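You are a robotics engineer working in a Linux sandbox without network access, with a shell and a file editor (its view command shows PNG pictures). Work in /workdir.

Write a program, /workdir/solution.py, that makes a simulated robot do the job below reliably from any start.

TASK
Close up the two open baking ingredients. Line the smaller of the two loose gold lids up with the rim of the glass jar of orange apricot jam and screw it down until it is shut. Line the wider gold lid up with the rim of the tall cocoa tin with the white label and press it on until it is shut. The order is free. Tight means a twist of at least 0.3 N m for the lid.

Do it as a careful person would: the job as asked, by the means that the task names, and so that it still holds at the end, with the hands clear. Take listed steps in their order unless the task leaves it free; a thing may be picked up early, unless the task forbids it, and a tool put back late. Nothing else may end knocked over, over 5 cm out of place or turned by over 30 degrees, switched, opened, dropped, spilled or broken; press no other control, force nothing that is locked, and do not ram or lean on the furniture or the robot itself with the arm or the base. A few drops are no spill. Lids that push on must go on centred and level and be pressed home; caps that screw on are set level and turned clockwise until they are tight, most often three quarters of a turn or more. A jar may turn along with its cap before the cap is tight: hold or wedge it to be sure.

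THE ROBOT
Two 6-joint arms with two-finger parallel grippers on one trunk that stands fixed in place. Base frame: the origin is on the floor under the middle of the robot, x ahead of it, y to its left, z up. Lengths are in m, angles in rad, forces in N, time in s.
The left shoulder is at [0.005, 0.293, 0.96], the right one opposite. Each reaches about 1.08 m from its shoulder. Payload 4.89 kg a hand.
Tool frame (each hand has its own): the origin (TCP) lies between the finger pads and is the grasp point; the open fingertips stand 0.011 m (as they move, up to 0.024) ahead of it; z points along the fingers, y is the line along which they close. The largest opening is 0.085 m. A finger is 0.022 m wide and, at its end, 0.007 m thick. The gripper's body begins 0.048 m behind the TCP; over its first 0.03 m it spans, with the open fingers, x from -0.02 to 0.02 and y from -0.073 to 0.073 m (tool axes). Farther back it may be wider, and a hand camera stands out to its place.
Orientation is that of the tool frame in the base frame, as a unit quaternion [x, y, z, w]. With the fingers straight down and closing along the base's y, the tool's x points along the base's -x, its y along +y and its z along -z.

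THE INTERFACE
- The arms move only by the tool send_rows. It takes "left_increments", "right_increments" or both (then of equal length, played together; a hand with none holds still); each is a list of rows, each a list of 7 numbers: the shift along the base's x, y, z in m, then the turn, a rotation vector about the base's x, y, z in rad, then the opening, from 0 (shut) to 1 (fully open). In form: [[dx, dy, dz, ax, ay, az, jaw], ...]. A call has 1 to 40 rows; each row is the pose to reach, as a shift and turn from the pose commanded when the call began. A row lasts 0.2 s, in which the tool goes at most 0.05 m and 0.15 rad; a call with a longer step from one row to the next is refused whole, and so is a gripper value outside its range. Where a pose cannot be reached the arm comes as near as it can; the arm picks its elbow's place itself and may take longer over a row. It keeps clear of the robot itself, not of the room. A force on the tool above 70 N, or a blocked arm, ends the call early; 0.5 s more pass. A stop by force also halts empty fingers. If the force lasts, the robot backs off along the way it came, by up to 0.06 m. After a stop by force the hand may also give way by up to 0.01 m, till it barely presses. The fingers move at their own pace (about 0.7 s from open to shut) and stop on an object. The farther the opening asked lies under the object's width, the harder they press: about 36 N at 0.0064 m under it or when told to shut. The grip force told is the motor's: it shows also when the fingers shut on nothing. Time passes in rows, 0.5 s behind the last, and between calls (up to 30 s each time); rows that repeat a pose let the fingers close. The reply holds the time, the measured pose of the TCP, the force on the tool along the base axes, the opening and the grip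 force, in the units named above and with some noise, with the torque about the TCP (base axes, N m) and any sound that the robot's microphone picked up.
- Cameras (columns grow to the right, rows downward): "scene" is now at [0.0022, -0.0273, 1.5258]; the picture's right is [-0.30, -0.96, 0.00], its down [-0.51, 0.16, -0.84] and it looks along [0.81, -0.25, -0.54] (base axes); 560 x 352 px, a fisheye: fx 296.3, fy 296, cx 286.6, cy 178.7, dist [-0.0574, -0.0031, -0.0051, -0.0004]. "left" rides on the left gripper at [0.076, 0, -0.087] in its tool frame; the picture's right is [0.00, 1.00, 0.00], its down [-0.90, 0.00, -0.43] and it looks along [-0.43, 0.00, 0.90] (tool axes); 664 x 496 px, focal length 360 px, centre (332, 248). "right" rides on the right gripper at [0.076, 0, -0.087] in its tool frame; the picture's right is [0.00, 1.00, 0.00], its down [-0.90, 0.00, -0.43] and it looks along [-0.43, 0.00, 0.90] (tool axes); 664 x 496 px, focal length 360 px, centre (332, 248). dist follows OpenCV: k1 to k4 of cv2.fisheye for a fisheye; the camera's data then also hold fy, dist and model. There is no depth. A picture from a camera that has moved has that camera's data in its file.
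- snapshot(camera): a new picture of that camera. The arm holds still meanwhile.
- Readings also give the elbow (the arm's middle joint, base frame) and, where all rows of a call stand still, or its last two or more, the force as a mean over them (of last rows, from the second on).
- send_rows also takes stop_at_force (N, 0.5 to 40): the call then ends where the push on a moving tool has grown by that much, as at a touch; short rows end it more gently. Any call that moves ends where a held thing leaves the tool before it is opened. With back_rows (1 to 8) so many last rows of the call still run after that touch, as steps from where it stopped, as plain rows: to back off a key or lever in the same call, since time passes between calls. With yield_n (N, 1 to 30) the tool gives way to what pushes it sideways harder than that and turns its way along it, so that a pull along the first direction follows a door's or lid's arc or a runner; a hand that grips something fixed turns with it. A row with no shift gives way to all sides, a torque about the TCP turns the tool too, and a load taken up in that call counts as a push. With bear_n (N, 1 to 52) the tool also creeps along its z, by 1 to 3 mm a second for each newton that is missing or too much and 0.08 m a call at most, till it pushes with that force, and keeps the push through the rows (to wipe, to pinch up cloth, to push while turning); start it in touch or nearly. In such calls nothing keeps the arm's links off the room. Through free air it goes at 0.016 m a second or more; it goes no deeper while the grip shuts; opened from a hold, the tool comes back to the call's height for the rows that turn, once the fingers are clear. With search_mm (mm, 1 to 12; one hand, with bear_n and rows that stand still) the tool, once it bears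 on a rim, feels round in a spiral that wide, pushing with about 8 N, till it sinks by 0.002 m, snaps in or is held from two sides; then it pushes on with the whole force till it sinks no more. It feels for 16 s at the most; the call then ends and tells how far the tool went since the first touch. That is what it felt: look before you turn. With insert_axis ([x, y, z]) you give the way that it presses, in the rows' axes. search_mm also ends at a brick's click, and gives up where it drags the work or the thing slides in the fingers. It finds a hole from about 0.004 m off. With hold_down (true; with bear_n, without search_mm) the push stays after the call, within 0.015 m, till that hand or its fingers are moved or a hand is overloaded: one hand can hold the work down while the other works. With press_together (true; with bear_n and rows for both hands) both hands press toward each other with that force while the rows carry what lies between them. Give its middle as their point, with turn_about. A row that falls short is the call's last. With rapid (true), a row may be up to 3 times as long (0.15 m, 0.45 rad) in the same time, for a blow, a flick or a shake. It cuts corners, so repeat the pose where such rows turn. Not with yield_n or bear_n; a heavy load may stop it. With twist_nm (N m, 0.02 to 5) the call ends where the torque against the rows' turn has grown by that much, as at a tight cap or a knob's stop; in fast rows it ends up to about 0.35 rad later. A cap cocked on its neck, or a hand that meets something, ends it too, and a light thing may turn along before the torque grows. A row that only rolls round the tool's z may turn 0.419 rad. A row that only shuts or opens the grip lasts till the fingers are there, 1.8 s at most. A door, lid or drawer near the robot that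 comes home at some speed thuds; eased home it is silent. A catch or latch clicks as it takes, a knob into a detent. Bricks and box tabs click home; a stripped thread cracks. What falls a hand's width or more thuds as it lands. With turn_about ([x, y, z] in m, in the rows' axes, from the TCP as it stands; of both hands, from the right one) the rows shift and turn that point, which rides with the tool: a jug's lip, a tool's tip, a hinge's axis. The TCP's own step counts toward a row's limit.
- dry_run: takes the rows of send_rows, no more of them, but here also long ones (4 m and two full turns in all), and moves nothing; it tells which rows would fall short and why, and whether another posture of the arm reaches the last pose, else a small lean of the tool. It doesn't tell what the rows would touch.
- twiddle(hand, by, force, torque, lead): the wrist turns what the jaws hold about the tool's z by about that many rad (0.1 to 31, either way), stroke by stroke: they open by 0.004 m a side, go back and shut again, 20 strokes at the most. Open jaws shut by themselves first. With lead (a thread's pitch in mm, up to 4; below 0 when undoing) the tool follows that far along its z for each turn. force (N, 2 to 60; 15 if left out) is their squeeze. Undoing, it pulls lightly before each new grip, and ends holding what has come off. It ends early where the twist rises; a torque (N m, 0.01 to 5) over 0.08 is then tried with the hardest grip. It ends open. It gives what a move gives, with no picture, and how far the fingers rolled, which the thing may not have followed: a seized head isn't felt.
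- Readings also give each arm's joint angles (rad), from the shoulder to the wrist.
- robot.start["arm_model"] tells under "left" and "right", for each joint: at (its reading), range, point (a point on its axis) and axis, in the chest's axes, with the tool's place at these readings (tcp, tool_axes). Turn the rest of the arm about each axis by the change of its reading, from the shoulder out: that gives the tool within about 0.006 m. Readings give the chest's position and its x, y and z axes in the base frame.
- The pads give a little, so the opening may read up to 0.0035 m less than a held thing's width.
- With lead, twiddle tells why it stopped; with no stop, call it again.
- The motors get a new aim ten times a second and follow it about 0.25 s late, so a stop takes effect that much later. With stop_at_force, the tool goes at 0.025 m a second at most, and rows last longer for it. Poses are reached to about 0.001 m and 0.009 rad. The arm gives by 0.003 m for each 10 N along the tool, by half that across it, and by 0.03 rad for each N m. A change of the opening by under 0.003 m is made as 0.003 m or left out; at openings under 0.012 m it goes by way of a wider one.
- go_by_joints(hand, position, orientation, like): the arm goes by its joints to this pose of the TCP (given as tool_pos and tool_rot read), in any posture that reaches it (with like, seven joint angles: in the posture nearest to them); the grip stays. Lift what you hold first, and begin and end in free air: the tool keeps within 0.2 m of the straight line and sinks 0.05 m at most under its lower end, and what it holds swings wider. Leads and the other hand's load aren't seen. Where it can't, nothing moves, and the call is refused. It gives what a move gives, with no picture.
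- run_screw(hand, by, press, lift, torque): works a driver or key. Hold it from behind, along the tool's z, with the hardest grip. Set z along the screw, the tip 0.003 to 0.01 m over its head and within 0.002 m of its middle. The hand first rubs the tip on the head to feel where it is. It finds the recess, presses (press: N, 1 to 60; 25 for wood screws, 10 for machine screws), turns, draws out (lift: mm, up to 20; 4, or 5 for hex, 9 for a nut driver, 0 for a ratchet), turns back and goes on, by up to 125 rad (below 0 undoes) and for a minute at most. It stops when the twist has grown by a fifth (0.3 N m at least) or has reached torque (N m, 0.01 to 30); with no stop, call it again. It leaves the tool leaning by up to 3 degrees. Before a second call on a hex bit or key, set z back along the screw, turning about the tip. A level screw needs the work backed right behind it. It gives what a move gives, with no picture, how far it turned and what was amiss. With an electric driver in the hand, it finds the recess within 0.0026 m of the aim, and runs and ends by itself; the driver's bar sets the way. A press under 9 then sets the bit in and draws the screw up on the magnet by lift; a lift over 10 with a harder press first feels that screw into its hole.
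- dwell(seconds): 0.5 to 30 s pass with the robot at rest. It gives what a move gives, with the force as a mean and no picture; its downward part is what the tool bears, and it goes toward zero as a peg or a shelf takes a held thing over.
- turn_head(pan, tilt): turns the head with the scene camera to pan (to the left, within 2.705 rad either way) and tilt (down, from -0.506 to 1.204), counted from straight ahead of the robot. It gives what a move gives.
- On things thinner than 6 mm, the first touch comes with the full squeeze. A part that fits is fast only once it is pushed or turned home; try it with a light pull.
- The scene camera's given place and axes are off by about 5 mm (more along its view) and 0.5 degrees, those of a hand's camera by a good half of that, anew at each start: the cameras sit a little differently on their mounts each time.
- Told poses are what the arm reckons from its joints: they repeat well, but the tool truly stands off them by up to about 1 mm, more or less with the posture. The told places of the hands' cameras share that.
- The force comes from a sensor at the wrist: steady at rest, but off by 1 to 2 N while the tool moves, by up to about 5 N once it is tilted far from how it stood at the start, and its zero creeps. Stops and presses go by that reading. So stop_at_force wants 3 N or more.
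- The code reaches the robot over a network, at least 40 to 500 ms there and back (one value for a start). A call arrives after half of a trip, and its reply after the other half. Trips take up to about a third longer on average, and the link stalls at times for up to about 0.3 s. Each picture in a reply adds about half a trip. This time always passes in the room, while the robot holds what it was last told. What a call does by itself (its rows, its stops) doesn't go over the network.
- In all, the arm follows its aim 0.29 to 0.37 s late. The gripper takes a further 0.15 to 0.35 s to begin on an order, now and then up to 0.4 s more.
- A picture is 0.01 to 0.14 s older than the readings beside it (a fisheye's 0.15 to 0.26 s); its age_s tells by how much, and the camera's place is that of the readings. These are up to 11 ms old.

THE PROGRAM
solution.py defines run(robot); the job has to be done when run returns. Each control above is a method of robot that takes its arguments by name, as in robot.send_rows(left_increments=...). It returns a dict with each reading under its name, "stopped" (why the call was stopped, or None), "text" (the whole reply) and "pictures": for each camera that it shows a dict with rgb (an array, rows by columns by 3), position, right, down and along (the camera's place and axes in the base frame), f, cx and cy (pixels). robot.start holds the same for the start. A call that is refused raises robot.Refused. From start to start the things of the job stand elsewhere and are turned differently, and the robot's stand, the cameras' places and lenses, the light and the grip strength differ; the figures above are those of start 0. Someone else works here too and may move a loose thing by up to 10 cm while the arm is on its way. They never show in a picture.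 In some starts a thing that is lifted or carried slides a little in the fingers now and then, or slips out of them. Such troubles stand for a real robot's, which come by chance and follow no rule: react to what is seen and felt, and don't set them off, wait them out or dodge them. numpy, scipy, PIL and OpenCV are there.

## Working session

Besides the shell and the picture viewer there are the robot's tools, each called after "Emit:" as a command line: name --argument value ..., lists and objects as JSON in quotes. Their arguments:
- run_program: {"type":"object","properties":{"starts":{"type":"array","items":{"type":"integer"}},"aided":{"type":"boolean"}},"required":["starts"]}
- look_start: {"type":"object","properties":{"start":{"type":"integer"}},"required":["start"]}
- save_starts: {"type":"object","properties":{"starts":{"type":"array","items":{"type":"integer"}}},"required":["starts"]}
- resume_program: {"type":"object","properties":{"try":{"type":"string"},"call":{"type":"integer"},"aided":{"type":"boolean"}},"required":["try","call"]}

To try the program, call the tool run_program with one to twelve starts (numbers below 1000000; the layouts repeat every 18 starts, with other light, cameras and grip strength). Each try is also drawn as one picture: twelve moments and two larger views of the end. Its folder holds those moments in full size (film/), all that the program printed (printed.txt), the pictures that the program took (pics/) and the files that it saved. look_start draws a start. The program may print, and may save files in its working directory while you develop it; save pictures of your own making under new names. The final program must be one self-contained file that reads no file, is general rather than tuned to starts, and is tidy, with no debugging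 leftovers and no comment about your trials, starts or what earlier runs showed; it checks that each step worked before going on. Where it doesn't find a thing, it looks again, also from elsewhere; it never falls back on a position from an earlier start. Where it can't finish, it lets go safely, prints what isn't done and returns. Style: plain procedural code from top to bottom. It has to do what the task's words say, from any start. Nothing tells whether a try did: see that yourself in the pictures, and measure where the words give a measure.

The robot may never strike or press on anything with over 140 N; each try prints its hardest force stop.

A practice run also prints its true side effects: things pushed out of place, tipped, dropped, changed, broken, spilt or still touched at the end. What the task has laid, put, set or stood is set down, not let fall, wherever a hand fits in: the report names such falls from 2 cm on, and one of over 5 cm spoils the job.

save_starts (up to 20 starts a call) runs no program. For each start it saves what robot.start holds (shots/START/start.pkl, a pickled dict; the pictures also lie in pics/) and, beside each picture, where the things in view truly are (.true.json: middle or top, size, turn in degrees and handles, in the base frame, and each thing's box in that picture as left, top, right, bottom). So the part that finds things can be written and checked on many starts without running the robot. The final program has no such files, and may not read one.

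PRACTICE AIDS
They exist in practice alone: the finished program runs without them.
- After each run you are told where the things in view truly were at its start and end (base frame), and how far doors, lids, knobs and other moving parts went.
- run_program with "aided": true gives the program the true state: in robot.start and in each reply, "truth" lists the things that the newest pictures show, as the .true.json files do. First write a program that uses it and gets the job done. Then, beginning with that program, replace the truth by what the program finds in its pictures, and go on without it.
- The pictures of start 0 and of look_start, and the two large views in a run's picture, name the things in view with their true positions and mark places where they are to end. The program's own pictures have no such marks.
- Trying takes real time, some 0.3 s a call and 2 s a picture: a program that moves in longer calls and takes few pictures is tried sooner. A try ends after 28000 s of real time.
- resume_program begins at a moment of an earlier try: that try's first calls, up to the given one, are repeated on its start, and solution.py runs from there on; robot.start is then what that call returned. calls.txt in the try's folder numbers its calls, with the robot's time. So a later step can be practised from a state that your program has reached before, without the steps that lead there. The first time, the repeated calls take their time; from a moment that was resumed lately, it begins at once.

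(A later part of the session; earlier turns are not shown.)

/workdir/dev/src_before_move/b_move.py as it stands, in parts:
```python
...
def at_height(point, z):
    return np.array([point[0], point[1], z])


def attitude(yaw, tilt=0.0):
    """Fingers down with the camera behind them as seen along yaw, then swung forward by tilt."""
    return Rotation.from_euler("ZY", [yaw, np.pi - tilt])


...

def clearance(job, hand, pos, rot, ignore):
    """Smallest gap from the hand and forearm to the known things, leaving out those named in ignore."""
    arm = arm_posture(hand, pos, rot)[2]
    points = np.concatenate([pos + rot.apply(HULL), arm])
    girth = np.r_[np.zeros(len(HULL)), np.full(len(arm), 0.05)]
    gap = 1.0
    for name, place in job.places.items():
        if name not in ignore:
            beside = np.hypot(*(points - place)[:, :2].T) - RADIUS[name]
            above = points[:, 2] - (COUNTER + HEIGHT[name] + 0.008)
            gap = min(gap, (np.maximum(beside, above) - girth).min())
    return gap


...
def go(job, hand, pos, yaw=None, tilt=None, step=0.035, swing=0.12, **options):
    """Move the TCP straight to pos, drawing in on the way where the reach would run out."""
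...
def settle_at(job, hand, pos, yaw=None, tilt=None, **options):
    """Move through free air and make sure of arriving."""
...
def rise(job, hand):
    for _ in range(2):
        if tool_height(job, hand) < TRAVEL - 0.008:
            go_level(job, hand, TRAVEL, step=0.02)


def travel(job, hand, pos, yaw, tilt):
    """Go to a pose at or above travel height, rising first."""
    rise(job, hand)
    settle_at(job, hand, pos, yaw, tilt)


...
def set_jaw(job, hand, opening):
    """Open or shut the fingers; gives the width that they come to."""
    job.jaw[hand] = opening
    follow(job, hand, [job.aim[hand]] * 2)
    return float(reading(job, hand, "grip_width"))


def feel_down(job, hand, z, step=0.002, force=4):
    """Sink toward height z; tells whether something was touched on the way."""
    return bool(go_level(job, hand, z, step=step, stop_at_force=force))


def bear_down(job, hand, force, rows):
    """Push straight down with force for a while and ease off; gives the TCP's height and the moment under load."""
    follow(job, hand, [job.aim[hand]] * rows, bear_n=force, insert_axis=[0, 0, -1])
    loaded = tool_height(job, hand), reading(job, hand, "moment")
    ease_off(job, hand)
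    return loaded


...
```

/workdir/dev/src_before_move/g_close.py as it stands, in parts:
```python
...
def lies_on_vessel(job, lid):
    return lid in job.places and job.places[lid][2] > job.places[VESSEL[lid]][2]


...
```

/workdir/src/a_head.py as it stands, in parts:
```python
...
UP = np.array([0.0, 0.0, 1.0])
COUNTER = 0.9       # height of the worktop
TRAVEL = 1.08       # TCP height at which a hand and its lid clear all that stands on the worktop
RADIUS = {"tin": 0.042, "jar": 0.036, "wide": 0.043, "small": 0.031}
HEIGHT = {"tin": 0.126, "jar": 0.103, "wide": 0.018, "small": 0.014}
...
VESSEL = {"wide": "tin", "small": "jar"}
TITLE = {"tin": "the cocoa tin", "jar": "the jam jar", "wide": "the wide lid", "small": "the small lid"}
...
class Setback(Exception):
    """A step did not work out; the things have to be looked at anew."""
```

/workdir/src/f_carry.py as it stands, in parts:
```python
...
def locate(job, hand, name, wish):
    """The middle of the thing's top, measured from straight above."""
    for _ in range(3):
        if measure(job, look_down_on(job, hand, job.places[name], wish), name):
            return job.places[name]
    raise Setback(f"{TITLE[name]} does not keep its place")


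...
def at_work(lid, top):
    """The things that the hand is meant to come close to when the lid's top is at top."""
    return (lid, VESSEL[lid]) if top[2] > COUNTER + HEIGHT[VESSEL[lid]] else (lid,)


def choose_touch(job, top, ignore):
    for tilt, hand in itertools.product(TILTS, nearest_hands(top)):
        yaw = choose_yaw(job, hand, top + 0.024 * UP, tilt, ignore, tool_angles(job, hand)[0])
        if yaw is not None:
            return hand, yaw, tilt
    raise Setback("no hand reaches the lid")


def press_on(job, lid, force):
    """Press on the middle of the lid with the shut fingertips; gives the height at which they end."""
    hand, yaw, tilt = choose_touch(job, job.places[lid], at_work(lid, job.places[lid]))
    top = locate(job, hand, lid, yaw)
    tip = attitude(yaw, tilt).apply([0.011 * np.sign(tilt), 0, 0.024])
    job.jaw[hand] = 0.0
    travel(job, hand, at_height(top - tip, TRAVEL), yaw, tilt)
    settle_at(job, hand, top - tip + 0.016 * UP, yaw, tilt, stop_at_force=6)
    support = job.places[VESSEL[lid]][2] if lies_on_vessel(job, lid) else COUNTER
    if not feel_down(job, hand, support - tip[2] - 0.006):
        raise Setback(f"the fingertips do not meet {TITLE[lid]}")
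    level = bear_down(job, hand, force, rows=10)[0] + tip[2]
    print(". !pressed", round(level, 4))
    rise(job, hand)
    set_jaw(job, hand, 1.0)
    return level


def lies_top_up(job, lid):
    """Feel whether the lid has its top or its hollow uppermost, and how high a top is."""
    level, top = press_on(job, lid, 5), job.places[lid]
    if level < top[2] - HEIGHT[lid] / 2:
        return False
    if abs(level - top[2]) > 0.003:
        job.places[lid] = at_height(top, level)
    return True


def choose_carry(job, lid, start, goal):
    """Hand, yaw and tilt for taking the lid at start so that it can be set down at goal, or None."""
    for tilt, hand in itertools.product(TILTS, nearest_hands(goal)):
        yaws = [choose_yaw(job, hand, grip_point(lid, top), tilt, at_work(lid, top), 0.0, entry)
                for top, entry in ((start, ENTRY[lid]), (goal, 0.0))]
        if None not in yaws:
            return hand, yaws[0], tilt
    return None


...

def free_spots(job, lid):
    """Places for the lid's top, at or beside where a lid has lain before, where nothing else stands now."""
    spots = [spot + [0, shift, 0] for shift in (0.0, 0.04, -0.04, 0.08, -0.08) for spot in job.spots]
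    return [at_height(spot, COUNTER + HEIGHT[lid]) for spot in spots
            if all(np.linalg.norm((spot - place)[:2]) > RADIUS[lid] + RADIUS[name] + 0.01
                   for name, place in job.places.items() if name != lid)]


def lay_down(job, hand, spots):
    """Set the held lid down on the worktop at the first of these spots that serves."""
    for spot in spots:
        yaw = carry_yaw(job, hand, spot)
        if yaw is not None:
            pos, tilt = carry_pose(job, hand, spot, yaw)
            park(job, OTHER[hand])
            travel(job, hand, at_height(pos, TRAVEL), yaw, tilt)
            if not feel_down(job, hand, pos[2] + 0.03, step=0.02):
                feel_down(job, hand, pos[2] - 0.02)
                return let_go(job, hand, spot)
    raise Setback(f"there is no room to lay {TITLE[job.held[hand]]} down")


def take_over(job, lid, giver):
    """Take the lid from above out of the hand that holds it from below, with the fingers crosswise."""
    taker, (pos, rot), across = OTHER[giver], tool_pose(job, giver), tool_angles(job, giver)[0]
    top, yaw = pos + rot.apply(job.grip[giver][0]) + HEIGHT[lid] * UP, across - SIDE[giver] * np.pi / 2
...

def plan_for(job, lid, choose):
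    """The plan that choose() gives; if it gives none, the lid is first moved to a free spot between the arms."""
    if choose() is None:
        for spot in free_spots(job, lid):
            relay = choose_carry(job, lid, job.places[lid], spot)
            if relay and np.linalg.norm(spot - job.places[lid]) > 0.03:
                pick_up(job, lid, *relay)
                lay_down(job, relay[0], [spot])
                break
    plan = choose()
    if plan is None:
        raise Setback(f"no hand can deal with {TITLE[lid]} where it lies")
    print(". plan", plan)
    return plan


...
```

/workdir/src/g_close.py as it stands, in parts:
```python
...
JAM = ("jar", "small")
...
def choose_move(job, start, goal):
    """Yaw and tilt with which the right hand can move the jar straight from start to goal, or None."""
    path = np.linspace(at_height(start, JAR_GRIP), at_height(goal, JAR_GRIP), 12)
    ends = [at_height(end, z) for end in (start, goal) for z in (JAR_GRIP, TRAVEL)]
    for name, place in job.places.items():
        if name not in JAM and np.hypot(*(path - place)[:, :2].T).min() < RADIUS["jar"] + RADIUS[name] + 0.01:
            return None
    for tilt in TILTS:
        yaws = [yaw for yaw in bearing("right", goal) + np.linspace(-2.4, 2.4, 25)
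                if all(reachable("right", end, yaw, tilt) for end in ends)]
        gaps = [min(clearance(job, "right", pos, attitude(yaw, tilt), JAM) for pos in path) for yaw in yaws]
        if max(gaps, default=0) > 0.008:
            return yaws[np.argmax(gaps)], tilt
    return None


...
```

Emit:
run_program --starts '[60,61,62,63,64,65,66,67,68,69,70,71]'

```text
start 60: the program ran to its end; ended at 447 s after 187 calls; force stops 0; side effects: none; picture: runs/035_start60/film.png
truly, at the start (base frame, m): apricot jam jar middle [0.787, -0.227, 0.951], turned 155.0 degrees; cocoa tin middle [0.78, -0.03, 0.963], turned -90.0 degrees; lid middle [0.67, -0.09, 0.907], turned -90.0 degrees; lid middle [0.68, 0.08, 0.909], turned -90.0 degrees
truly, at the end (base frame, m): apricot jam jar middle [0.786, -0.227, 0.951], turned 154.0 degrees; cocoa tin middle [0.779, -0.03, 0.963], turned -90.0 degrees; lid middle [0.786, -0.227, 1.0], turned -9.0 degrees; lid middle [0.779, -0.03, 1.02], turned -91.0 degrees
truly, parts that move: top drawer slides from 0 (shut) to 475 (open) mm: 0 at the start, 0 to 0 on the way, 0 at the end; second drawer slides from 0 (shut) to 475 (open) mm: 0 at the start, 0 to 0 on the way, 0 at the end; left middle cupboard door turns from 0 (shut) to 108 (open) degrees: 0 at the start, 0 to 0 on the way, 0 at the end
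the cocoa tin is shut: its lid's top is 1.6 mm above the rim
the jam jar is shut: its lid turned 261 degrees and bore 0.51 N m

start 61: the program ran to its end; ended at 456 s after 190 calls; force stops 0; side effects: none; picture: runs/035_start61/film.png
truly, at the start (base frame, m): apricot jam jar middle [0.631, -0.337, 0.951], turned 178.0 degrees; cocoa tin middle [0.83, -0.03, 0.963], turned -90.0 degrees; lid middle [0.73, 0.08, 0.909], turned -90.0 degrees; lid middle [0.72, -0.09, 0.907], turned -90.0 degrees
truly, at the end (base frame, m): apricot jam jar middle [0.63, -0.337, 0.951], turned 177.0 degrees; cocoa tin middle [0.83, -0.031, 0.963], turned -90.0 degrees; lid middle [0.63, -0.337, 1.0], turned -17.0 degrees; lid middle [0.83, -0.031, 1.02], turned -89.0 degrees
truly, parts that move: top drawer slides from 0 (shut) to 475 (open) mm: 0 at the start, 0 to 0 on the way, 0 at the end; second drawer slides from 0 (shut) to 475 (open) mm: 0 at the start, 0 to 0 on the way, 0 at the end; left middle cupboard door turns from 0 (shut) to 108 (open) degrees: 0 at the start, 0 to 0 on the way, 0 at the end
the cocoa tin is shut: its lid's top is 2.3 mm above the rim
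the jam jar is shut: its lid turned 261 degrees and bore 0.51 N m

start 62: the program ran to its end; ended at 495 s after 179 calls; force stops 0; side effects: none; picture: runs/035_start62/film.png
truly, at the start (base frame, m): apricot jam jar middle [0.665, -0.203, 0.951], turned -22.0 degrees; cocoa tin middle [0.73, 0.02, 0.963], turned -90.0 degrees; lid middle [0.63, 0.13, 0.909], turned -90.0 degrees; lid middle [0.62, -0.04, 0.907], turned -90.0 degrees
truly, at the end (base frame, m): apricot jam jar middle [0.667, -0.203, 0.951], turned -21.0 degrees; cocoa tin middle [0.73, 0.02, 0.963], turned -90.0 degrees; lid middle [0.667, -0.203, 1.0], turned -10.0 degrees; lid middle [0.73, 0.02, 1.02], turned -84.0 degrees; teaspoon middle [0.834, -0.049, 0.942], turned 23.0 degrees
truly, parts that move: top drawer slides from 0 (shut) to 475 (open) mm: 0 at the start, 0 to 0 on the way, 0 at the end; second drawer slides from 0 (shut) to 475 (open) mm: 0 at the start, 0 to 0 on the way, 0 at the end; left middle cupboard door turns from 0 (shut) to 108 (open) degrees: 0 at the start, 0 to 0 on the way, 0 at the end
the cocoa tin is shut: its lid's top is 3.1 mm above the rim
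the jam jar is shut: its lid turned 275 degrees and bore 0.50 N m

start 63: the program ran to its end; ended at 467 s after 186 calls; force stops 0; side effects: none; picture: runs/035_start63/film.png
truly, at the start (base frame, m): apricot jam jar middle [0.702, -0.208, 0.951], turned 104.0 degrees; cocoa tin middle [0.78, -0.03, 0.963], turned -90.0 degrees; lid middle [0.68, 0.08, 0.909], turned -90.0 degrees; lid middle [0.67, -0.09, 0.907], turned -90.0 degrees
truly, at the end (base frame, m): apricot jam jar middle [0.701, -0.207, 0.951], turned 104.0 degrees; cocoa tin middle [0.78, -0.03, 0.963], turned -90.0 degrees; lid middle [0.701, -0.207, 1.0], turned -14.0 degrees; lid middle [0.78, -0.03, 1.02], turned -90.0 degrees
truly, parts that move: top drawer slides from 0 (shut) to 475 (open) mm: 0 at the start, 0 to 0 on the way, 0 at the end; second drawer slides from 0 (shut) to 475 (open) mm: 0 at the start, 0 to 0 on the way, 0 at the end; left middle cupboard door turns from 0 (shut) to 108 (open) degrees: 0 at the start, 0 to 0 on the way, 0 at the end
the cocoa tin is shut: its lid's top is 2.1 mm above the rim
the jam jar is shut: its lid turned 261 degrees and bore 0.52 N m

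start 64: the program ran to its end; ended at 409 s after 173 calls; force stops 0; side effects: none; picture: runs/035_start64/film.png
truly, at the start (base frame, m): apricot jam jar middle [0.649, -0.259, 0.951], turned -12.0 degrees; cocoa tin middle [0.837, -0.158, 0.963], turned -113.0 degrees; lid middle [0.73, 0.13, 0.909], turned -90.0 degrees; lid middle [0.72, -0.04, 0.907], turned -90.0 degrees
truly, at the end (base frame, m): apricot jam jar middle [0.648, -0.259, 0.951], turned -12.0 degrees; cocoa tin middle [0.837, -0.159, 0.963], turned -112.0 degrees; lid middle [0.648, -0.259, 1.0], turned -7.0 degrees; lid middle [0.837, -0.159, 1.02], turned -88.0 degrees
truly, parts that move: top drawer slides from 0 (shut) to 475 (open) mm: 0 at the start, 0 to 0 on the way, 0 at the end; second drawer slides from 0 (shut) to 475 (open) mm: 0 at the start, 0 to 0 on the way, 0 at the end; left middle cupboard door turns from 0 (shut) to 108 (open) degrees: 0 at the start, 0 to 0 on the way, 0 at the end
the cocoa tin is shut: its lid's top is 2.1 mm above the rim
the jam jar is shut: its lid turned 274 degrees and bore 0.52 N m

start 65: the program ran to its end; ended at 422 s after 170 calls; force stops 0; side effects: none; picture: runs/035_start65/film.png
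truly, at the start (base frame, m): apricot jam jar middle [0.802, -0.341, 0.951], turned -149.0 degrees; cocoa tin middle [0.78, 0.07, 0.963], turned -90.0 degrees; lid middle [0.68, 0.18, 0.909], turned -90.0 degrees; lid middle [0.67, 0.01, 0.907], turned -90.0 degrees
truly, at the end (base frame, m): apricot jam jar middle [0.802, -0.341, 0.951], turned -149.0 degrees; cocoa tin middle [0.78, 0.07, 0.963], turned -90.0 degrees; lid middle [0.78, 0.07, 1.021], turned -88.0 degrees; lid middle [0.802, -0.341, 1.0], turned -9.0 degrees
truly, parts that move: top drawer slides from 0 (shut) to 475 (open) mm: 0 at the start, 0 to 0 on the way, 0 at the end; second drawer slides from 0 (shut) to 475 (open) mm: 0 at the start, 0 to 0 on the way, 0 at the end; left middle cupboard door turns from 0 (shut) to 108 (open) degrees: 0 at the start, 0 to 0 on the way, 0 at the end; right cupboard drawer slides from 0 (shut) to 475 (open) mm: 0 at the start, 0 to 0 on the way, 0 at the end
the cocoa tin is shut: its lid's top is 3.3 mm above the rim
the jam jar is shut: its lid turned 262 degrees and bore 0.51 N m

start 66: the program ran to its end; ended at 446 s after 183 calls; force stops 0; side effects: none; picture: runs/035_start66/film.png
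truly, at the start (base frame, m): apricot jam jar middle [0.684, -0.411, 0.951], turned 30.0 degrees; cocoa tin middle [0.759, -0.036, 0.963], turned -103.0 degrees; lid middle [0.68, 0.08, 0.909], turned -90.0 degrees; lid middle [0.67, -0.09, 0.907], turned -90.0 degrees
truly, at the end (base frame, m): apricot jam jar middle [0.685, -0.414, 0.951], turned 28.0 degrees; cocoa tin middle [0.759, -0.036, 0.963], turned -103.0 degrees; lid middle [0.685, -0.414, 1.0], turned -20.0 degrees; lid middle [0.759, -0.036, 1.02], turned -95.0 degrees
truly, parts that move: top drawer slides from 0 (shut) to 475 (open) mm: 0 at the start, 0 to 0 on the way, 0 at the end; second drawer slides from 0 (shut) to 475 (open) mm: 0 at the start, 0 to 0 on the way, 0 at the end; left middle cupboard door turns from 0 (shut) to 108 (open) degrees: 0 at the start, 0 to 0 on the way, 0 at the end; right middle cupboard door turns from 0 (shut) to 108 (open) degrees: 0 at the start, 0 to 0 on the way, 0 at the end
the cocoa tin is shut: its lid's top is 1.5 mm above the rim
the jam jar is shut: its lid turned 259 degrees and bore 0.54 N m

start 67: the program ran to its end; ended at 1525 s after 622 calls; force stops 0; side effects: none; picture: runs/035_start67/film.png
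truly, at the start (base frame, m): apricot jam jar middle [0.663, -0.336, 0.951], turned 153.0 degrees; cocoa tin middle [0.733, 0.233, 0.963], turned -80.0 degrees; lid middle [0.73, 0.13, 0.909], turned -90.0 degrees; lid middle [0.72, -0.04, 0.907], turned -90.0 degrees
truly, at the end (base frame, m): apricot jam jar middle [0.663, -0.337, 0.951], turned 152.0 degrees; cocoa tin middle [0.733, 0.233, 0.963], turned -80.0 degrees; lid middle [0.663, -0.337, 1.0], turned -2.0 degrees; lid middle [0.749, 0.147, 0.909], turned -91.0 degrees
truly, parts that move: top drawer slides from 0 (shut) to 475 (open) mm: 0 at the start, 0 to 0 on the way, 0 at the end; second drawer slides from 0 (shut) to 475 (open) mm: 0 at the start, 0 to 0 on the way, 0 at the end; left middle cupboard door turns from 0 (shut) to 108 (open) degrees: 0 at the start, 0 to 0 on the way, 0 at the end; right middle cupboard door turns from 0 (shut) to 108 (open) degrees: 0 at the start, 0 to 0 on the way, 0 at the end
setback: the fingers miss the wide lid
setback: the fingers miss the wide lid
setback: the fingers miss the wide lid
setback: no hand can deal with the wide lid where it lies
setback: no hand can deal with the wide lid where it lies
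setback: no hand can deal with the wide lid where it lies
setback: no hand can deal with the wide lid where it lies
setback: no hand can deal with the wide lid where it lies
setback: no hand can deal with the wide lid where it lies
setback: no hand can deal with the wide lid where it lies
setback: no hand can deal with the wide lid where it lies
setback: no hand can deal with the wide lid where it lies
not done: the cocoa tin is not shut
the jam jar is shut: its lid turned 274 degrees and bore 0.54 N m

start 68: the program ran to its end; ended at 382 s after 168 calls; force stops 0; side effects: none; picture: runs/035_start68/film.png
truly, at the start (base frame, m): apricot jam jar middle [0.595, -0.154, 0.951], turned 93.0 degrees; cocoa tin middle [0.73, 0.02, 0.963], turned -90.0 degrees; lid middle [0.63, 0.13, 0.909], turned -90.0 degrees; lid middle [0.62, -0.04, 0.907], turned -90.0 degrees; side plate middle [0.858, 0.279, 0.916], turned -70.0 degrees; side plate middle [0.858, 0.28, 0.91], turned -90.0 degrees; pastry brush middle [0.862, 0.105, 0.906], turned 4.0 degrees; teaspoon middle [0.834, -0.049, 0.942], turned 23.0 degrees
truly, at the end (base frame, m): apricot jam jar middle [0.594, -0.154, 0.951], turned 93.0 degrees; cocoa tin middle [0.73, 0.019, 0.963], turned -90.0 degrees; lid middle [0.594, -0.154, 1.0], turned -21.0 degrees; lid middle [0.73, 0.019, 1.02], turned -91.0 degrees; teaspoon middle [0.834, -0.049, 0.942], turned 23.0 degrees
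truly, parts that move: top drawer slides from 0 (shut) to 475 (open) mm: 0 at the start, 0 to 0 on the way, 0 at the end; second drawer slides from 0 (shut) to 475 (open) mm: 0 at the start, 0 to 0 on the way, 0 at the end; left middle cupboard door turns from 0 (shut) to 108 (open) degrees: 0 at the start, 0 to 0 on the way, 0 at the end
the cocoa tin is shut: its lid's top is 2.6 mm above the rim
the jam jar is shut: its lid turned 274 degrees and bore 0.53 N m

start 69: the program ran to its end; ended at 654 s after 261 calls; force stops 0; side effects: none; picture: runs/035_start69/film.png
truly, at the start (base frame, m): apricot jam jar middle [0.703, -0.286, 0.951], turned -150.0 degrees; cocoa tin middle [0.743, -0.168, 0.963], turned -148.0 degrees; lid middle [0.68, 0.13, 0.909], turned -90.0 degrees; lid middle [0.67, -0.04, 0.907], turned -90.0 degrees
truly, at the end (base frame, m): apricot jam jar middle [0.705, -0.286, 0.951], turned -151.0 degrees; cocoa tin middle [0.741, -0.168, 0.963], turned -148.0 degrees; lid middle [0.705, -0.286, 1.0], turned -41.0 degrees; lid middle [0.741, -0.168, 1.02], turned -89.0 degrees
truly, parts that move: top drawer slides from 0 (shut) to 475 (open) mm: 0 at the start, 0 to 0 on the way, 0 at the end; second drawer slides from 0 (shut) to 475 (open) mm: 0 at the start, 0 to 0 on the way, 0 at the end; left middle cupboard door turns from 0 (shut) to 108 (open) degrees: 0 at the start, 0 to 0 on the way, 0 at the end; right middle cupboard door turns from 0 (shut) to 108 (open) degrees: 0 at the start, 0 to 0 on the way, 0 at the end
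the cocoa tin is shut: its lid's top is 2.2 mm above the rim
setback: the small lid has slid too far in the fingers
the jam jar is shut: its lid turned 261 degrees and bore 0.51 N m

start 70: the program ran to its end; ended at 420 s after 176 calls; force stops 0; side effects: none; picture: runs/035_start70/film.png
truly, at the start (base frame, m): apricot jam jar middle [0.648, -0.144, 0.951], turned 24.0 degrees; cocoa tin middle [0.804, -0.101, 0.963], turned 179.0 degrees; lid middle [0.73, 0.13, 0.909], turned -90.0 degrees; lid middle [0.72, -0.04, 0.907], turned -90.0 degrees
truly, at the end (base frame, m): apricot jam jar middle [0.646, -0.143, 0.951], turned 22.0 degrees; cocoa tin middle [0.804, -0.102, 0.963], turned 179.0 degrees; lid middle [0.646, -0.143, 1.0], turned 28.0 degrees; lid middle [0.804, -0.102, 1.02], turned -90.0 degrees
truly, parts that move: top drawer slides from 0 (shut) to 475 (open) mm: 0 at the start, 0 to 0 on the way, 0 at the end; second drawer slides from 0 (shut) to 475 (open) mm: 0 at the start, 0 to 0 on the way, 0 at the end; left middle cupboard door turns from 0 (shut) to 108 (open) degrees: 0 at the start, 0 to 0 on the way, 0 at the end
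the cocoa tin is shut: its lid's top is 2.7 mm above the rim
the jam jar is shut: its lid turned 261 degrees and bore 0.51 N m

start 71: the program ran to its end; ended at 380 s after 168 calls; force stops 0; side effects: none; picture: runs/035_start71/film.png
truly, at the start (base frame, m): apricot jam jar middle [0.679, -0.263, 0.951], turned -98.0 degrees; cocoa tin middle [0.78, 0.02, 0.963], turned -90.0 degrees; lid middle [0.68, 0.13, 0.909], turned -90.0 degrees; lid middle [0.67, -0.04, 0.907], turned -90.0 degrees
truly, at the end (base frame, m): apricot jam jar middle [0.679, -0.262, 0.951], turned -99.0 degrees; cocoa tin middle [0.78, 0.02, 0.963], turned -90.0 degrees; lid middle [0.679, -0.262, 1.0], turned -8.0 degrees; lid middle [0.78, 0.02, 1.02], turned -90.0 degrees
truly, parts that move: top drawer slides from 0 (shut) to 475 (open) mm: 0 at the start, 0 to 0 on the way, 0 at the end; second drawer slides from 0 (shut) to 475 (open) mm: 0 at the start, 0 to 0 on the way, 0 at the end; left middle cupboard door turns from 0 (shut) to 108 (open) degrees: 0 at the start, 0 to 0 on the way, 0 at the end
the cocoa tin is shut: its lid's top is 2.6 mm above the rim
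the jam jar is shut: its lid turned 261 degrees and bore 0.51 N m
```

```bash
cd /workdir; python - <<'P'
def sub(p,a,b):
    s=open(p).read(); assert a in s,(p,a); open(p,'w').write(s.replace(a,b))
sub('src/b_move.py','''def clearance(''','''def room(job, name, place, ignore=()):
    """Smallest gap on the worktop from the named thing, if it were at place, to the other known things."""
    return min((np.linalg.norm((place - other)[:2]) - RADIUS[name] - RADIUS[known]
                for known, other in job.places.items() if known != name and known not in ignore), default=1.0)


def clearance(''')
sub('src/g_close.py','''    for name, place in job.places.items():
        if name not in JAM and np.hypot(*(path - place)[:, :2].T).min() < RADIUS["jar"] + RADIUS[name] + 0.01:
            return None
''','''    if min(room(job, "jar", pos, JAM) for pos in path) < 0.01:
        return None
''')
p='src/f_carry.py'; s=open(p).read()
a=s.index('def free_spots'); b=s.index('def lay_down'); s=s[:a]+s[b:]
a=s.index('def press_on'); b=s.index('def lies_top_up')
s=s[:a]+'''def touch(job, lid):
    """Set the shut fingertips on the middle of the lid; gives the hand and the way from its TCP to the touch."""
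    hand, yaw, tilt = choose_touch(job, job.places[lid], at_work(lid, job.places[lid]))
    top = locate(job, hand, lid, yaw)
    tip = attitude(yaw, tilt).apply([0.011 * np.sign(tilt), 0, 0.024])
    job.jaw[hand] = 0.0
    travel(job, hand, at_height(top - tip, TRAVEL), yaw, tilt)
    settle_at(job, hand, top - tip + 0.016 * UP, yaw, tilt, stop_at_force=6)
    support = job.places[VESSEL[lid]][2] if lies_on_vessel(job, lid) else COUNTER
    if not feel_down(job, hand, support - tip[2] - 0.006):
        raise Setback(f"the fingertips do not meet {TITLE[lid]}")
    return hand, tip


def press_on(job, lid, force):
    """Press on the middle of the lid; gives the height at which the fingertips end."""
    hand, tip = touch(job, lid)
    level = bear_down(job, hand, force, rows=10)[0] + tip[2]
    print(". !pressed", round(level, 4))
    rise(job, hand)
    set_jaw(job, hand, 1.0)
    return level


'''+s[b:]
s=s.replace('def choose_carry(','''def free_spots(job, lid):
    """Free places for the lid's top, at or beside where a lid has lain before, those with ample room first."""
    spots = [at_height(spot + [0, shift, 0], COUNTER + HEIGHT[lid])
             for shift in (0.0, 0.04, -0.04, 0.08, -0.08) for spot in job.spots]
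    return sorted((spot for spot in spots if room(job, lid, spot) > 0.01),
                  key=lambda spot: -min(room(job, lid, spot), 0.05))


def draw_out(job, lid):
    """Draw the lid over the worktop with the fingertips, to the first free spot that has a free way to it."""
    hand, tip = touch(job, lid)
    start, (pos, rot) = job.places[lid], job.aim[hand]
    for goal in free_spots(job, lid):
        gaps = [min(room(job, lid, top), clearance(job, hand, top - tip, rot, (lid,)))
                for top in np.linspace(start, goal, 12)]
        if np.linalg.norm(goal - start) > 0.025 and min(gaps) > min(gaps[0] - 0.001, 0.005):
            go(job, hand, at_height(goal - tip, pos[2]), step=0.004, bear_n=6, insert_axis=[0, 0, -1])
            job.places[lid] = goal
            print(". !drawn", start.round(3), goal.round(3))
            break
    rise(job, hand)
    set_jaw(job, hand, 1.0)


def choose_carry(''')
a=s.index('def plan_for'); b=s.index('    plan = choose()\n')
s=s[:a]+'''def plan_for(job, lid, choose):
    """The plan that choose() gives, once the lid is out of any place that is too tight or too far for it."""
    if not lies_on_vessel(job, lid) and (room(job, lid, job.places[lid]) < 0.03 or choose() is None):
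        draw_out(job, lid)
'''+s[b:]
open(p,'w').write(s)
P
dev/build.sh dev
```

```text
1170 solution.py
```

Emit:
run_program --starts '[67,31]'

```text
start 67: the program ran to its end; ended at 560 s after 253 calls; force stops 0; side effects: none; picture: runs/036_start67/film.png
truly, at the start (base frame, m): apricot jam jar middle [0.663, -0.336, 0.951], turned 153.0 degrees; cocoa tin middle [0.733, 0.233, 0.963], turned -80.0 degrees; lid middle [0.73, 0.13, 0.909], turned -90.0 degrees; lid middle [0.72, -0.04, 0.907], turned -90.0 degrees
truly, at the end (base frame, m): apricot jam jar middle [0.662, -0.337, 0.951], turned 152.0 degrees; cocoa tin middle [0.732, 0.233, 0.963], turned -80.0 degrees; lid middle [0.662, -0.337, 1.0], turned -9.0 degrees; lid middle [0.732, 0.233, 1.02], turned -91.0 degrees
truly, parts that move: top drawer slides from 0 (shut) to 475 (open) mm: 0 at the start, 0 to 0 on the way, 0 at the end; second drawer slides from 0 (shut) to 475 (open) mm: 0 at the start, 0 to 0 on the way, 0 at the end; left middle cupboard door turns from 0 (shut) to 108 (open) degrees: 0 at the start, 0 to 0 on the way, 0 at the end; right middle cupboard door turns from 0 (shut) to 108 (open) degrees: 0 at the start, 0 to 0 on the way, 0 at the end
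pressed 0.918; drawn [0.729 0.129 0.918] [0.727 0.089 0.918]; setback: the wide lid is no longer where it was; pressed 0.9179; grasp 0 0.0851 -10.6; grasp 12 0.0841 -0.1; grip [ 0.3 -0.  -3.8] 0.0; seated 3 -0.6 [-0.1 -0.6]; pressed 1.0285; the cocoa tin is shut: its lid's top is 2.5 mm above the rim; pressed 0.914; grasp 10 0.0608 0.7; grip [-1.   0.3  5.4] 0.0; seated 0 -1.0 [-0.2  0.1]; hold -25; the jam jar is shut: its lid turned 274 degrees and bore 0.52 N m

start 31: the program ran to its end; ended at 621 s after 236 calls; force stops 0; side effects: none; picture: runs/036_start31/film.png
truly, at the start (base frame, m): apricot jam jar middle [0.663, -0.336, 0.951], turned 153.0 degrees; cocoa tin middle [0.733, 0.233, 0.963], turned -80.0 degrees; lid middle [0.72, -0.04, 0.907], turned -90.0 degrees; lid middle [0.73, 0.13, 0.909], turned -90.0 degrees
truly, at the end (base frame, m): apricot jam jar middle [0.661, -0.337, 0.951], turned 152.0 degrees; cocoa tin middle [0.733, 0.233, 0.963], turned -80.0 degrees; lid middle [0.661, -0.337, 1.0], turned 4.0 degrees; lid middle [0.733, 0.233, 1.02], turned -91.0 degrees
truly, parts that move: top drawer slides from 0 (shut) to 475 (open) mm: 0 at the start, 0 to 0 on the way, 0 at the end; second drawer slides from 0 (shut) to 475 (open) mm: 0 at the start, 0 to 0 on the way, 0 at the end; left middle cupboard door turns from 0 (shut) to 108 (open) degrees: 0 at the start, 0 to 0 on the way, 0 at the end; right middle cupboard door turns from 0 (shut) to 108 (open) degrees: 0 at the start, 0 to 0 on the way, 0 at the end
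pressed 0.9173; drawn [0.73  0.131 0.918] [0.727 0.092 0.918]; setback: the wide lid is no longer where it was; pressed 0.9176; grasp 0 0.0852 -11.1; grasp 12 0.0844 -0.3; grip [ 0.2  0.8 -4. ] 0.0; seated 0 -0.7 [-0.2  0.1]; pressed 1.0281; the cocoa tin is shut: its lid's top is 2.1 mm above the rim; pressed 0.9138; grasp 10 0.0608 -0.1; grip [ 0.1 -0.2  5.5] 0.0; seated 0 -1.0 [ 0.1 -0.2]; hold -25; the jam jar is shut: its lid turned 264 degrees and bore 0.53 N m
```

```bash
cd /workdir; ls; ls runs | tail -8; cat dev/build.sh; wc -l src/*.py; grep -n "" runs/036_start67/log.txt | cut -c1-220 | head -90
```

```text
dev
m.png
m2.png
pics
runs
scene_m0.png
scene_m1.png
shots
solution.py
src
start0
tab.py
035_start66
035_start67
035_start68
035_start69
035_start70
035_start71
036_start31
036_start67
#!/bin/bash
# build.sh dev|final [extra files]
cd /workdir; m=$1; shift
if [ $m = dev ]; then cat src/*.py "$@" dev/wrap.py > solution.py; else cat src/*.py | grep -v 'print("\. ' > solution.py; fi
python -c "import ast;ast.parse(open('solution.py').read())"; wc -l solution.py
   40 src/a_head.py
  184 src/b_move.py
   90 src/c_cam.py
  101 src/d_find.py
  100 src/e_fit.py
  348 src/f_carry.py
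  258 src/g_close.py
 1121 total
1:#1 t3.2 go<settle_at<travel<park<survey<attempt< r  p[0.4199, -0.6197, 1.2] F[-0.2, 0.2, 0.3] M[-0.04, -0.03, 0.0] w0.0851/0.1 
2:#2 t6.8 go<settle_at<travel<survey<attempt<persi l  p[0.6796, 0.2, 1.1997] F[-0.3, -0.7, 0.4] M[0.08, -0.03, 0.01] w0.0851/0.2 
3:#3 pic0 survey<attempt<persist
4:#4 t10.6 go<settle_at<travel<survey<attempt<persi l  p[0.6802, 0.1998, 1.1999] F[-0.6, -0.1, -0.1] M[0.01, -0.11, 0.01] w0.0851/0.0 
5:#5 pic1 survey<attempt<persist
6:#6 t14.4 go<settle_at<travel<survey<attempt<persi l  p[0.6802, 0.1997, 1.2] F[0.1, -0.1, -0.5] M[0.01, 0.0, 0.04] w0.0851/0.0 
7:#7 pic2 survey<attempt<persist
8:#8 t16.8 go<settle_at<travel<survey<attempt<persi l  p[0.6799, 0.02, 1.2003] F[-0.2, -0.2, 0.2] M[0.0, -0.04, 0.02] w0.0851/0.1 
9:#9 pic3 survey<attempt<persist
10:#10 t20.7 go<settle_at<travel<survey<attempt<persi l  p[0.6799, 0.0198, 1.2005] F[-0.2, 0.4, 0.0] M[-0.05, -0.04, 0.02] w0.0851/0.1 
11:#11 pic4 survey<attempt<persist
12:#12 t24.5 go<settle_at<travel<survey<attempt<persi l  p[0.6799, 0.0196, 1.2002] F[-0.3, 0.0, 0.1] M[0.01, -0.04, 0.04] w0.0851/0.0 
13:#13 pic5 survey<attempt<persist
14:#14 t30.8 go<settle_at<travel<park<survey<attempt< l  p[0.4203, 0.4003, 1.1992] F[0.7, -1.3, 0.0] M[0.2, 0.07, 0.04] w0.0851/0.0 
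15:#15 t34.4 go<settle_at<travel<survey<attempt<persi r  p[0.6803, -0.3398, 1.1999] F[-0.9, -0.5, 0.3] M[0.06, -0.13, 0.01] w0.0851/0.0 
16:#16 pic6 survey<attempt<persist
17:#17 t38.2 go<settle_at<travel<survey<attempt<persi r  p[0.68, -0.3399, 1.2001] F[-0.6, -0.1, 0.1] M[0.0, -0.09, 0.0] w0.0851/0.1 
18:#18 pic7 survey<attempt<persist
19:#19 t42.0 go<settle_at<travel<survey<attempt<persi r  p[0.6802, -0.3397, 1.2003] F[-0.7, 0.1, 0.0] M[-0.02, -0.12, 0.0] w0.0851/0.0 
20:#20 pic8 survey<attempt<persist
21:#21 t44.5 go<settle_at<travel<survey<attempt<persi r  p[0.6798, -0.1601, 1.2001] F[-0.7, -0.4, 0.1] M[0.03, -0.11, -0.01] w0.0851/0.2 
22:#22 pic9 survey<attempt<persist
23:#23 t48.5 go<settle_at<travel<survey<attempt<persi r  p[0.6798, -0.1603, 1.1994] F[-0.6, 0.0, 0.0] M[-0.01, -0.09, 0.0] w0.0851/0.0 
24:#24 pic10 survey<attempt<persist
25:#25 t52.3 go<settle_at<travel<survey<attempt<persi r  p[0.6798, -0.1603, 1.1995] F[-0.6, -0.2, 0.4] M[0.02, -0.1, -0.01] w0.0851/0.0 
26:#26 pic11 survey<attempt<persist
27:. find wide 0.018 [0.727 0.129] 0.77
28:. find small 0.014 [ 0.718 -0.04 ] 0.88
29:. find tin 0.126 [0.733 0.233] 0.87
30:. find jar 0.068 [ 0.663 -0.333] 0.68
31:#27 t62.9 go<settle_at<travel<park<look_down_on<lo r  p[0.4195, -0.62, 1.1999] F[-0.3, 0.3, 0.6] M[-0.04, -0.04, 0.0] w0.0851/0.0 
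32:#28 t67.9 go<settle_at<travel<look_down_on<locate< l  p[0.6796, 0.18, 1.0793] F[-0.4, 0.4, 0.0] M[-0.07, -0.05, 0.01] w0.0851/0.1 
33:#29 pic12 look_down_on<locate<touch<pres
34:. lid wide [2.6 0.  0. ] 1.71 [0.86 0.99 0.56 0.  ]
35:#30 t70.0 go<settle_at<travel<touch<press_on<lies_ l  p[0.7291, 0.1286, 1.0794] F[-0.2, 0.1, 0.0] M[-0.01, -0.04, 0.03] w0.0/34.0 
36:#31 t75.8 go<settle_at<touch<press_on<lies_top_up< l stop_at_force=6 p[0.73, 0.1289, 0.958] F[-0.7, -0.5, 0.3] M[0.05, -0.09, 0.0] w0.0/34.4 
37:#32 t78.9 go<go_level<feel_down<touch<press_on<lie l stop_at_force=4 p[0.7299, 0.1288, 0.9421] F[0.0, -0.2, 1.7] M[0.07, -0.03, 0.05] w0.0/32.6 ['stopped in row 12 (left hand): the force on the tool changed by as much
38:#33 t81.9 bear_down<press_on<lies_top_up<fetch<put l bear_n=5 p[0.7299, 0.1288, 0.942] F[-0.4, 0.3, 4.8] M[0.02, -0.01, 0.03] w0.0/32.8 
39:#34 t83.0 go<go_level<ease_off<bear_down<press_on< l  p[0.7299, 0.1288, 0.9421] F[0.0, -0.4, 1.1] M[0.06, -0.04, 0.05] w0.0/33.0 
40:. !pressed 0.918
41:#35 t85.5 go<go_level<rise<press_on<lies_top_up<fe l  p[0.7297, 0.129, 1.0802] F[0.4, 0.0, -0.5] M[0.01, 0.04, 0.02] w0.0/34.9 
42:#36 t87.9 set_jaw<press_on<lies_top_up<fetch<put_o l  p[0.7298, 0.129, 1.0801] F[0.1, -0.1, -0.6] M[0.0, -0.01, 0.02] w0.0851/0.0 
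43:#37 t89.3 go<settle_at<travel<look_down_on<locate< l  p[0.6812, 0.18, 1.08] F[0.3, -0.1, -0.1] M[0.0, 0.03, -0.01] w0.0851/0.0 
44:#38 pic13 look_down_on<locate<touch<draw
45:. lid wide [-0.2  0.   0. ] 1.71 [0.86 0.99 0.56 0.  ]
46:#39 t91.7 go<settle_at<travel<touch<draw_out<plan_ l  p[0.7292, 0.129, 1.0795] F[0.1, 0.0, 0.0] M[0.0, 0.02, 0.01] w0.0/32.7 
47:#40 t97.6 go<settle_at<touch<draw_out<plan_for<fet l stop_at_force=6 p[0.7293, 0.1295, 0.9583] F[-0.2, -0.3, 0.1] M[0.04, -0.01, 0.05] w0.0/32.1 
48:#41 t100.5 go<go_level<feel_down<touch<draw_out<pla l stop_at_force=4 p[0.7295, 0.1287, 0.942] F[0.0, 0.0, 2.6] M[0.0, 0.0, 0.03] w0.0/33.1 ['stopped in row 11 (left hand): the force on the tool changed by as much as 
49:#42 t103.7 go<draw_out<plan_for<fetch<put_on<close_ l bear_n=6 p[0.7272, 0.0895, 0.9421] F[-0.1, 2.4, 6.0] M[0.03, 0.02, 0.02] w0.0/32.8 
50:. !drawn [0.729 0.129 0.918] [0.727 0.089 0.918]
51:#43 t106.1 go<go_level<rise<draw_out<plan_for<fetch l  p[0.727, 0.0889, 1.0777] F[0.1, -0.3, -0.3] M[0.05, 0.02, 0.02] w0.0/31.7 
52:#44 t108.3 set_jaw<draw_out<plan_for<fetch<put_on<c l  p[0.727, 0.0888, 1.0777] F[0.4, -0.5, 0.1] M[0.08, 0.05, 0.03] w0.0851/0.0 
53:. plan ('left', np.float64(2.1203001696012254), 0.0)
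54:#45 t109.9 go<settle_at<travel<look_down_on<locate< l  p[0.6903, 0.1487, 1.0801] F[-0.1, 0.4, -0.5] M[-0.07, -0.01, 0.02] w0.0851/0.0 
55:#46 pic14 look_down_on<locate<pick_up<fe
56:. lid wide [ 7.4 12.3  0. ] 0.81 [0.16 0.63 0.25 0.  ]
57:setback: the wide lid is no longer where it was
58:#47 t111.6 set_jaw<get_clear<attempt<persist l  p[0.6904, 0.1486, 1.08] F[0.1, 0.1, -0.3] M[-0.02, 0.02, 0.02] w0.0851/0.0 
59:#48 t113.0 set_jaw<get_clear<attempt<persist r  p[0.4196, -0.6198, 1.2] F[-0.2, 0.1, 0.1] M[-0.03, -0.03, 0.0] w0.0851/0.0 
60:#49 t114.4 set_jaw<get_clear<attempt<persist l  p[0.6904, 0.1486, 1.08] F[0.1, 0.0, -0.2] M[0.0, 0.02, 0.01] w0.0851/0.0 
61:#50 t115.8 set_jaw<get_clear<attempt<persist r  p[0.4196, -0.6198, 1.2] F[-0.3, -0.2, 0.0] M[0.0, -0.05, -0.01] w0.0851/0.0 
62:#51 t121.4 go<settle_at<travel<survey<attempt<persi l  p[0.683, 0.1881, 1.1729] F[-0.3, -0.3, -0.3] M[0.02, -0.04, 0.02] w0.0851/0.1 
63:#52 t123.8 go<settle_at<travel<survey<attempt<persi l  p[0.6799, 0.2003, 1.2001] F[-0.1, -0.7, -0.4] M[0.11, -0.02, 0.02] w0.0851/0.0 
64:#53 pic15 survey<attempt<persist
65:#54 t127.6 go<settle_at<travel<survey<attempt<persi l  p[0.6798, 0.2, 1.2002] F[-0.7, 0.2, -0.6] M[-0.05, -0.1, 0.0] w0.0851/0.1 
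66:#55 pic16 survey<attempt<persist
67:#56 t131.4 go<settle_at<travel<survey<attempt<persi l  p[0.6798, 0.1999, 1.2004] F[-0.3, -0.3, -0.3] M[0.05, -0.05, 0.0] w0.0851/0.1 
68:#57 pic17 survey<attempt<persist
69:#58 t133.8 go<settle_at<travel<survey<attempt<persi l  p[0.6798, 0.0205, 1.2001] F[0.0, 0.4, 0.1] M[-0.03, -0.02, 0.02] w0.0851/0.0 
70:#59 pic18 survey<attempt<persist
71:#60 t137.7 go<settle_at<travel<survey<attempt<persi l  p[0.6797, 0.02, 1.2004] F[-0.3, 0.3, -0.6] M[-0.05, -0.05, -0.01] w0.0851/0.0 
72:#61 pic19 survey<attempt<persist
73:#62 t141.4 go<settle_at<travel<survey<attempt<persi l  p[0.6798, 0.0197, 1.1998] F[-0.4, -0.1, -0.3] M[0.0, -0.05, 0.0] w0.0851/0.0 
74:#63 pic20 survey<attempt<persist
75:#64 t145.4 go<settle_at<travel<park<survey<attempt< l  p[0.4201, 0.4, 1.2] F[-0.5, -0.7, 0.2] M[0.09, -0.1, 0.02] w0.0851/0.0 
76:#65 t149.1 go<settle_at<travel<survey<attempt<persi r  p[0.6793, -0.3398, 1.2] F[-0.5, -0.4, 0.0] M[0.04, -0.09, 0.0] w0.0851/0.0 
77:#66 pic21 survey<attempt<persist
78:#67 t152.9 go<settle_at<travel<survey<attempt<persi r  p[0.6801, -0.3398, 1.2001] F[-0.5, -0.4, 0.1] M[0.04, -0.07, 0.0] w0.0851/0.0 
79:#68 pic22 survey<attempt<persist
80:#69 t156.7 go<settle_at<travel<survey<attempt<persi r  p[0.6799, -0.3397, 1.2003] F[-0.6, 0.0, -0.1] M[0.0, -0.09, -0.01] w0.0851/0.1 
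81:#70 pic23 survey<attempt<persist
82:#71 t159.1 go<settle_at<travel<survey<attempt<persi r  p[0.68, -0.16, 1.1994] F[-0.4, 0.1, 0.1] M[-0.03, -0.06, 0.0] w0.0851/0.1 
83:#72 pic24 survey<attempt<persist
84:#73 t162.9 go<settle_at<travel<survey<attempt<persi r  p[0.6798, -0.1599, 1.1995] F[-0.5, -0.4, 0.4] M[0.04, -0.08, -0.01] w0.0851/0.0 
85:#74 pic25 survey<attempt<persist
86:#75 t166.7 go<settle_at<travel<survey<attempt<persi r  p[0.6798, -0.1599, 1.1998] F[-0.8, -0.2, -0.2] M[0.02, -0.12, 0.01] w0.0851/0.1 
87:#76 pic26 survey<attempt<persist
88:. find wide 0.018 [0.728 0.108] 0.83
89:. find small 0.014 [ 0.718 -0.04 ] 0.88
90:. find tin 0.126 [0.733 0.233] 0.88
```

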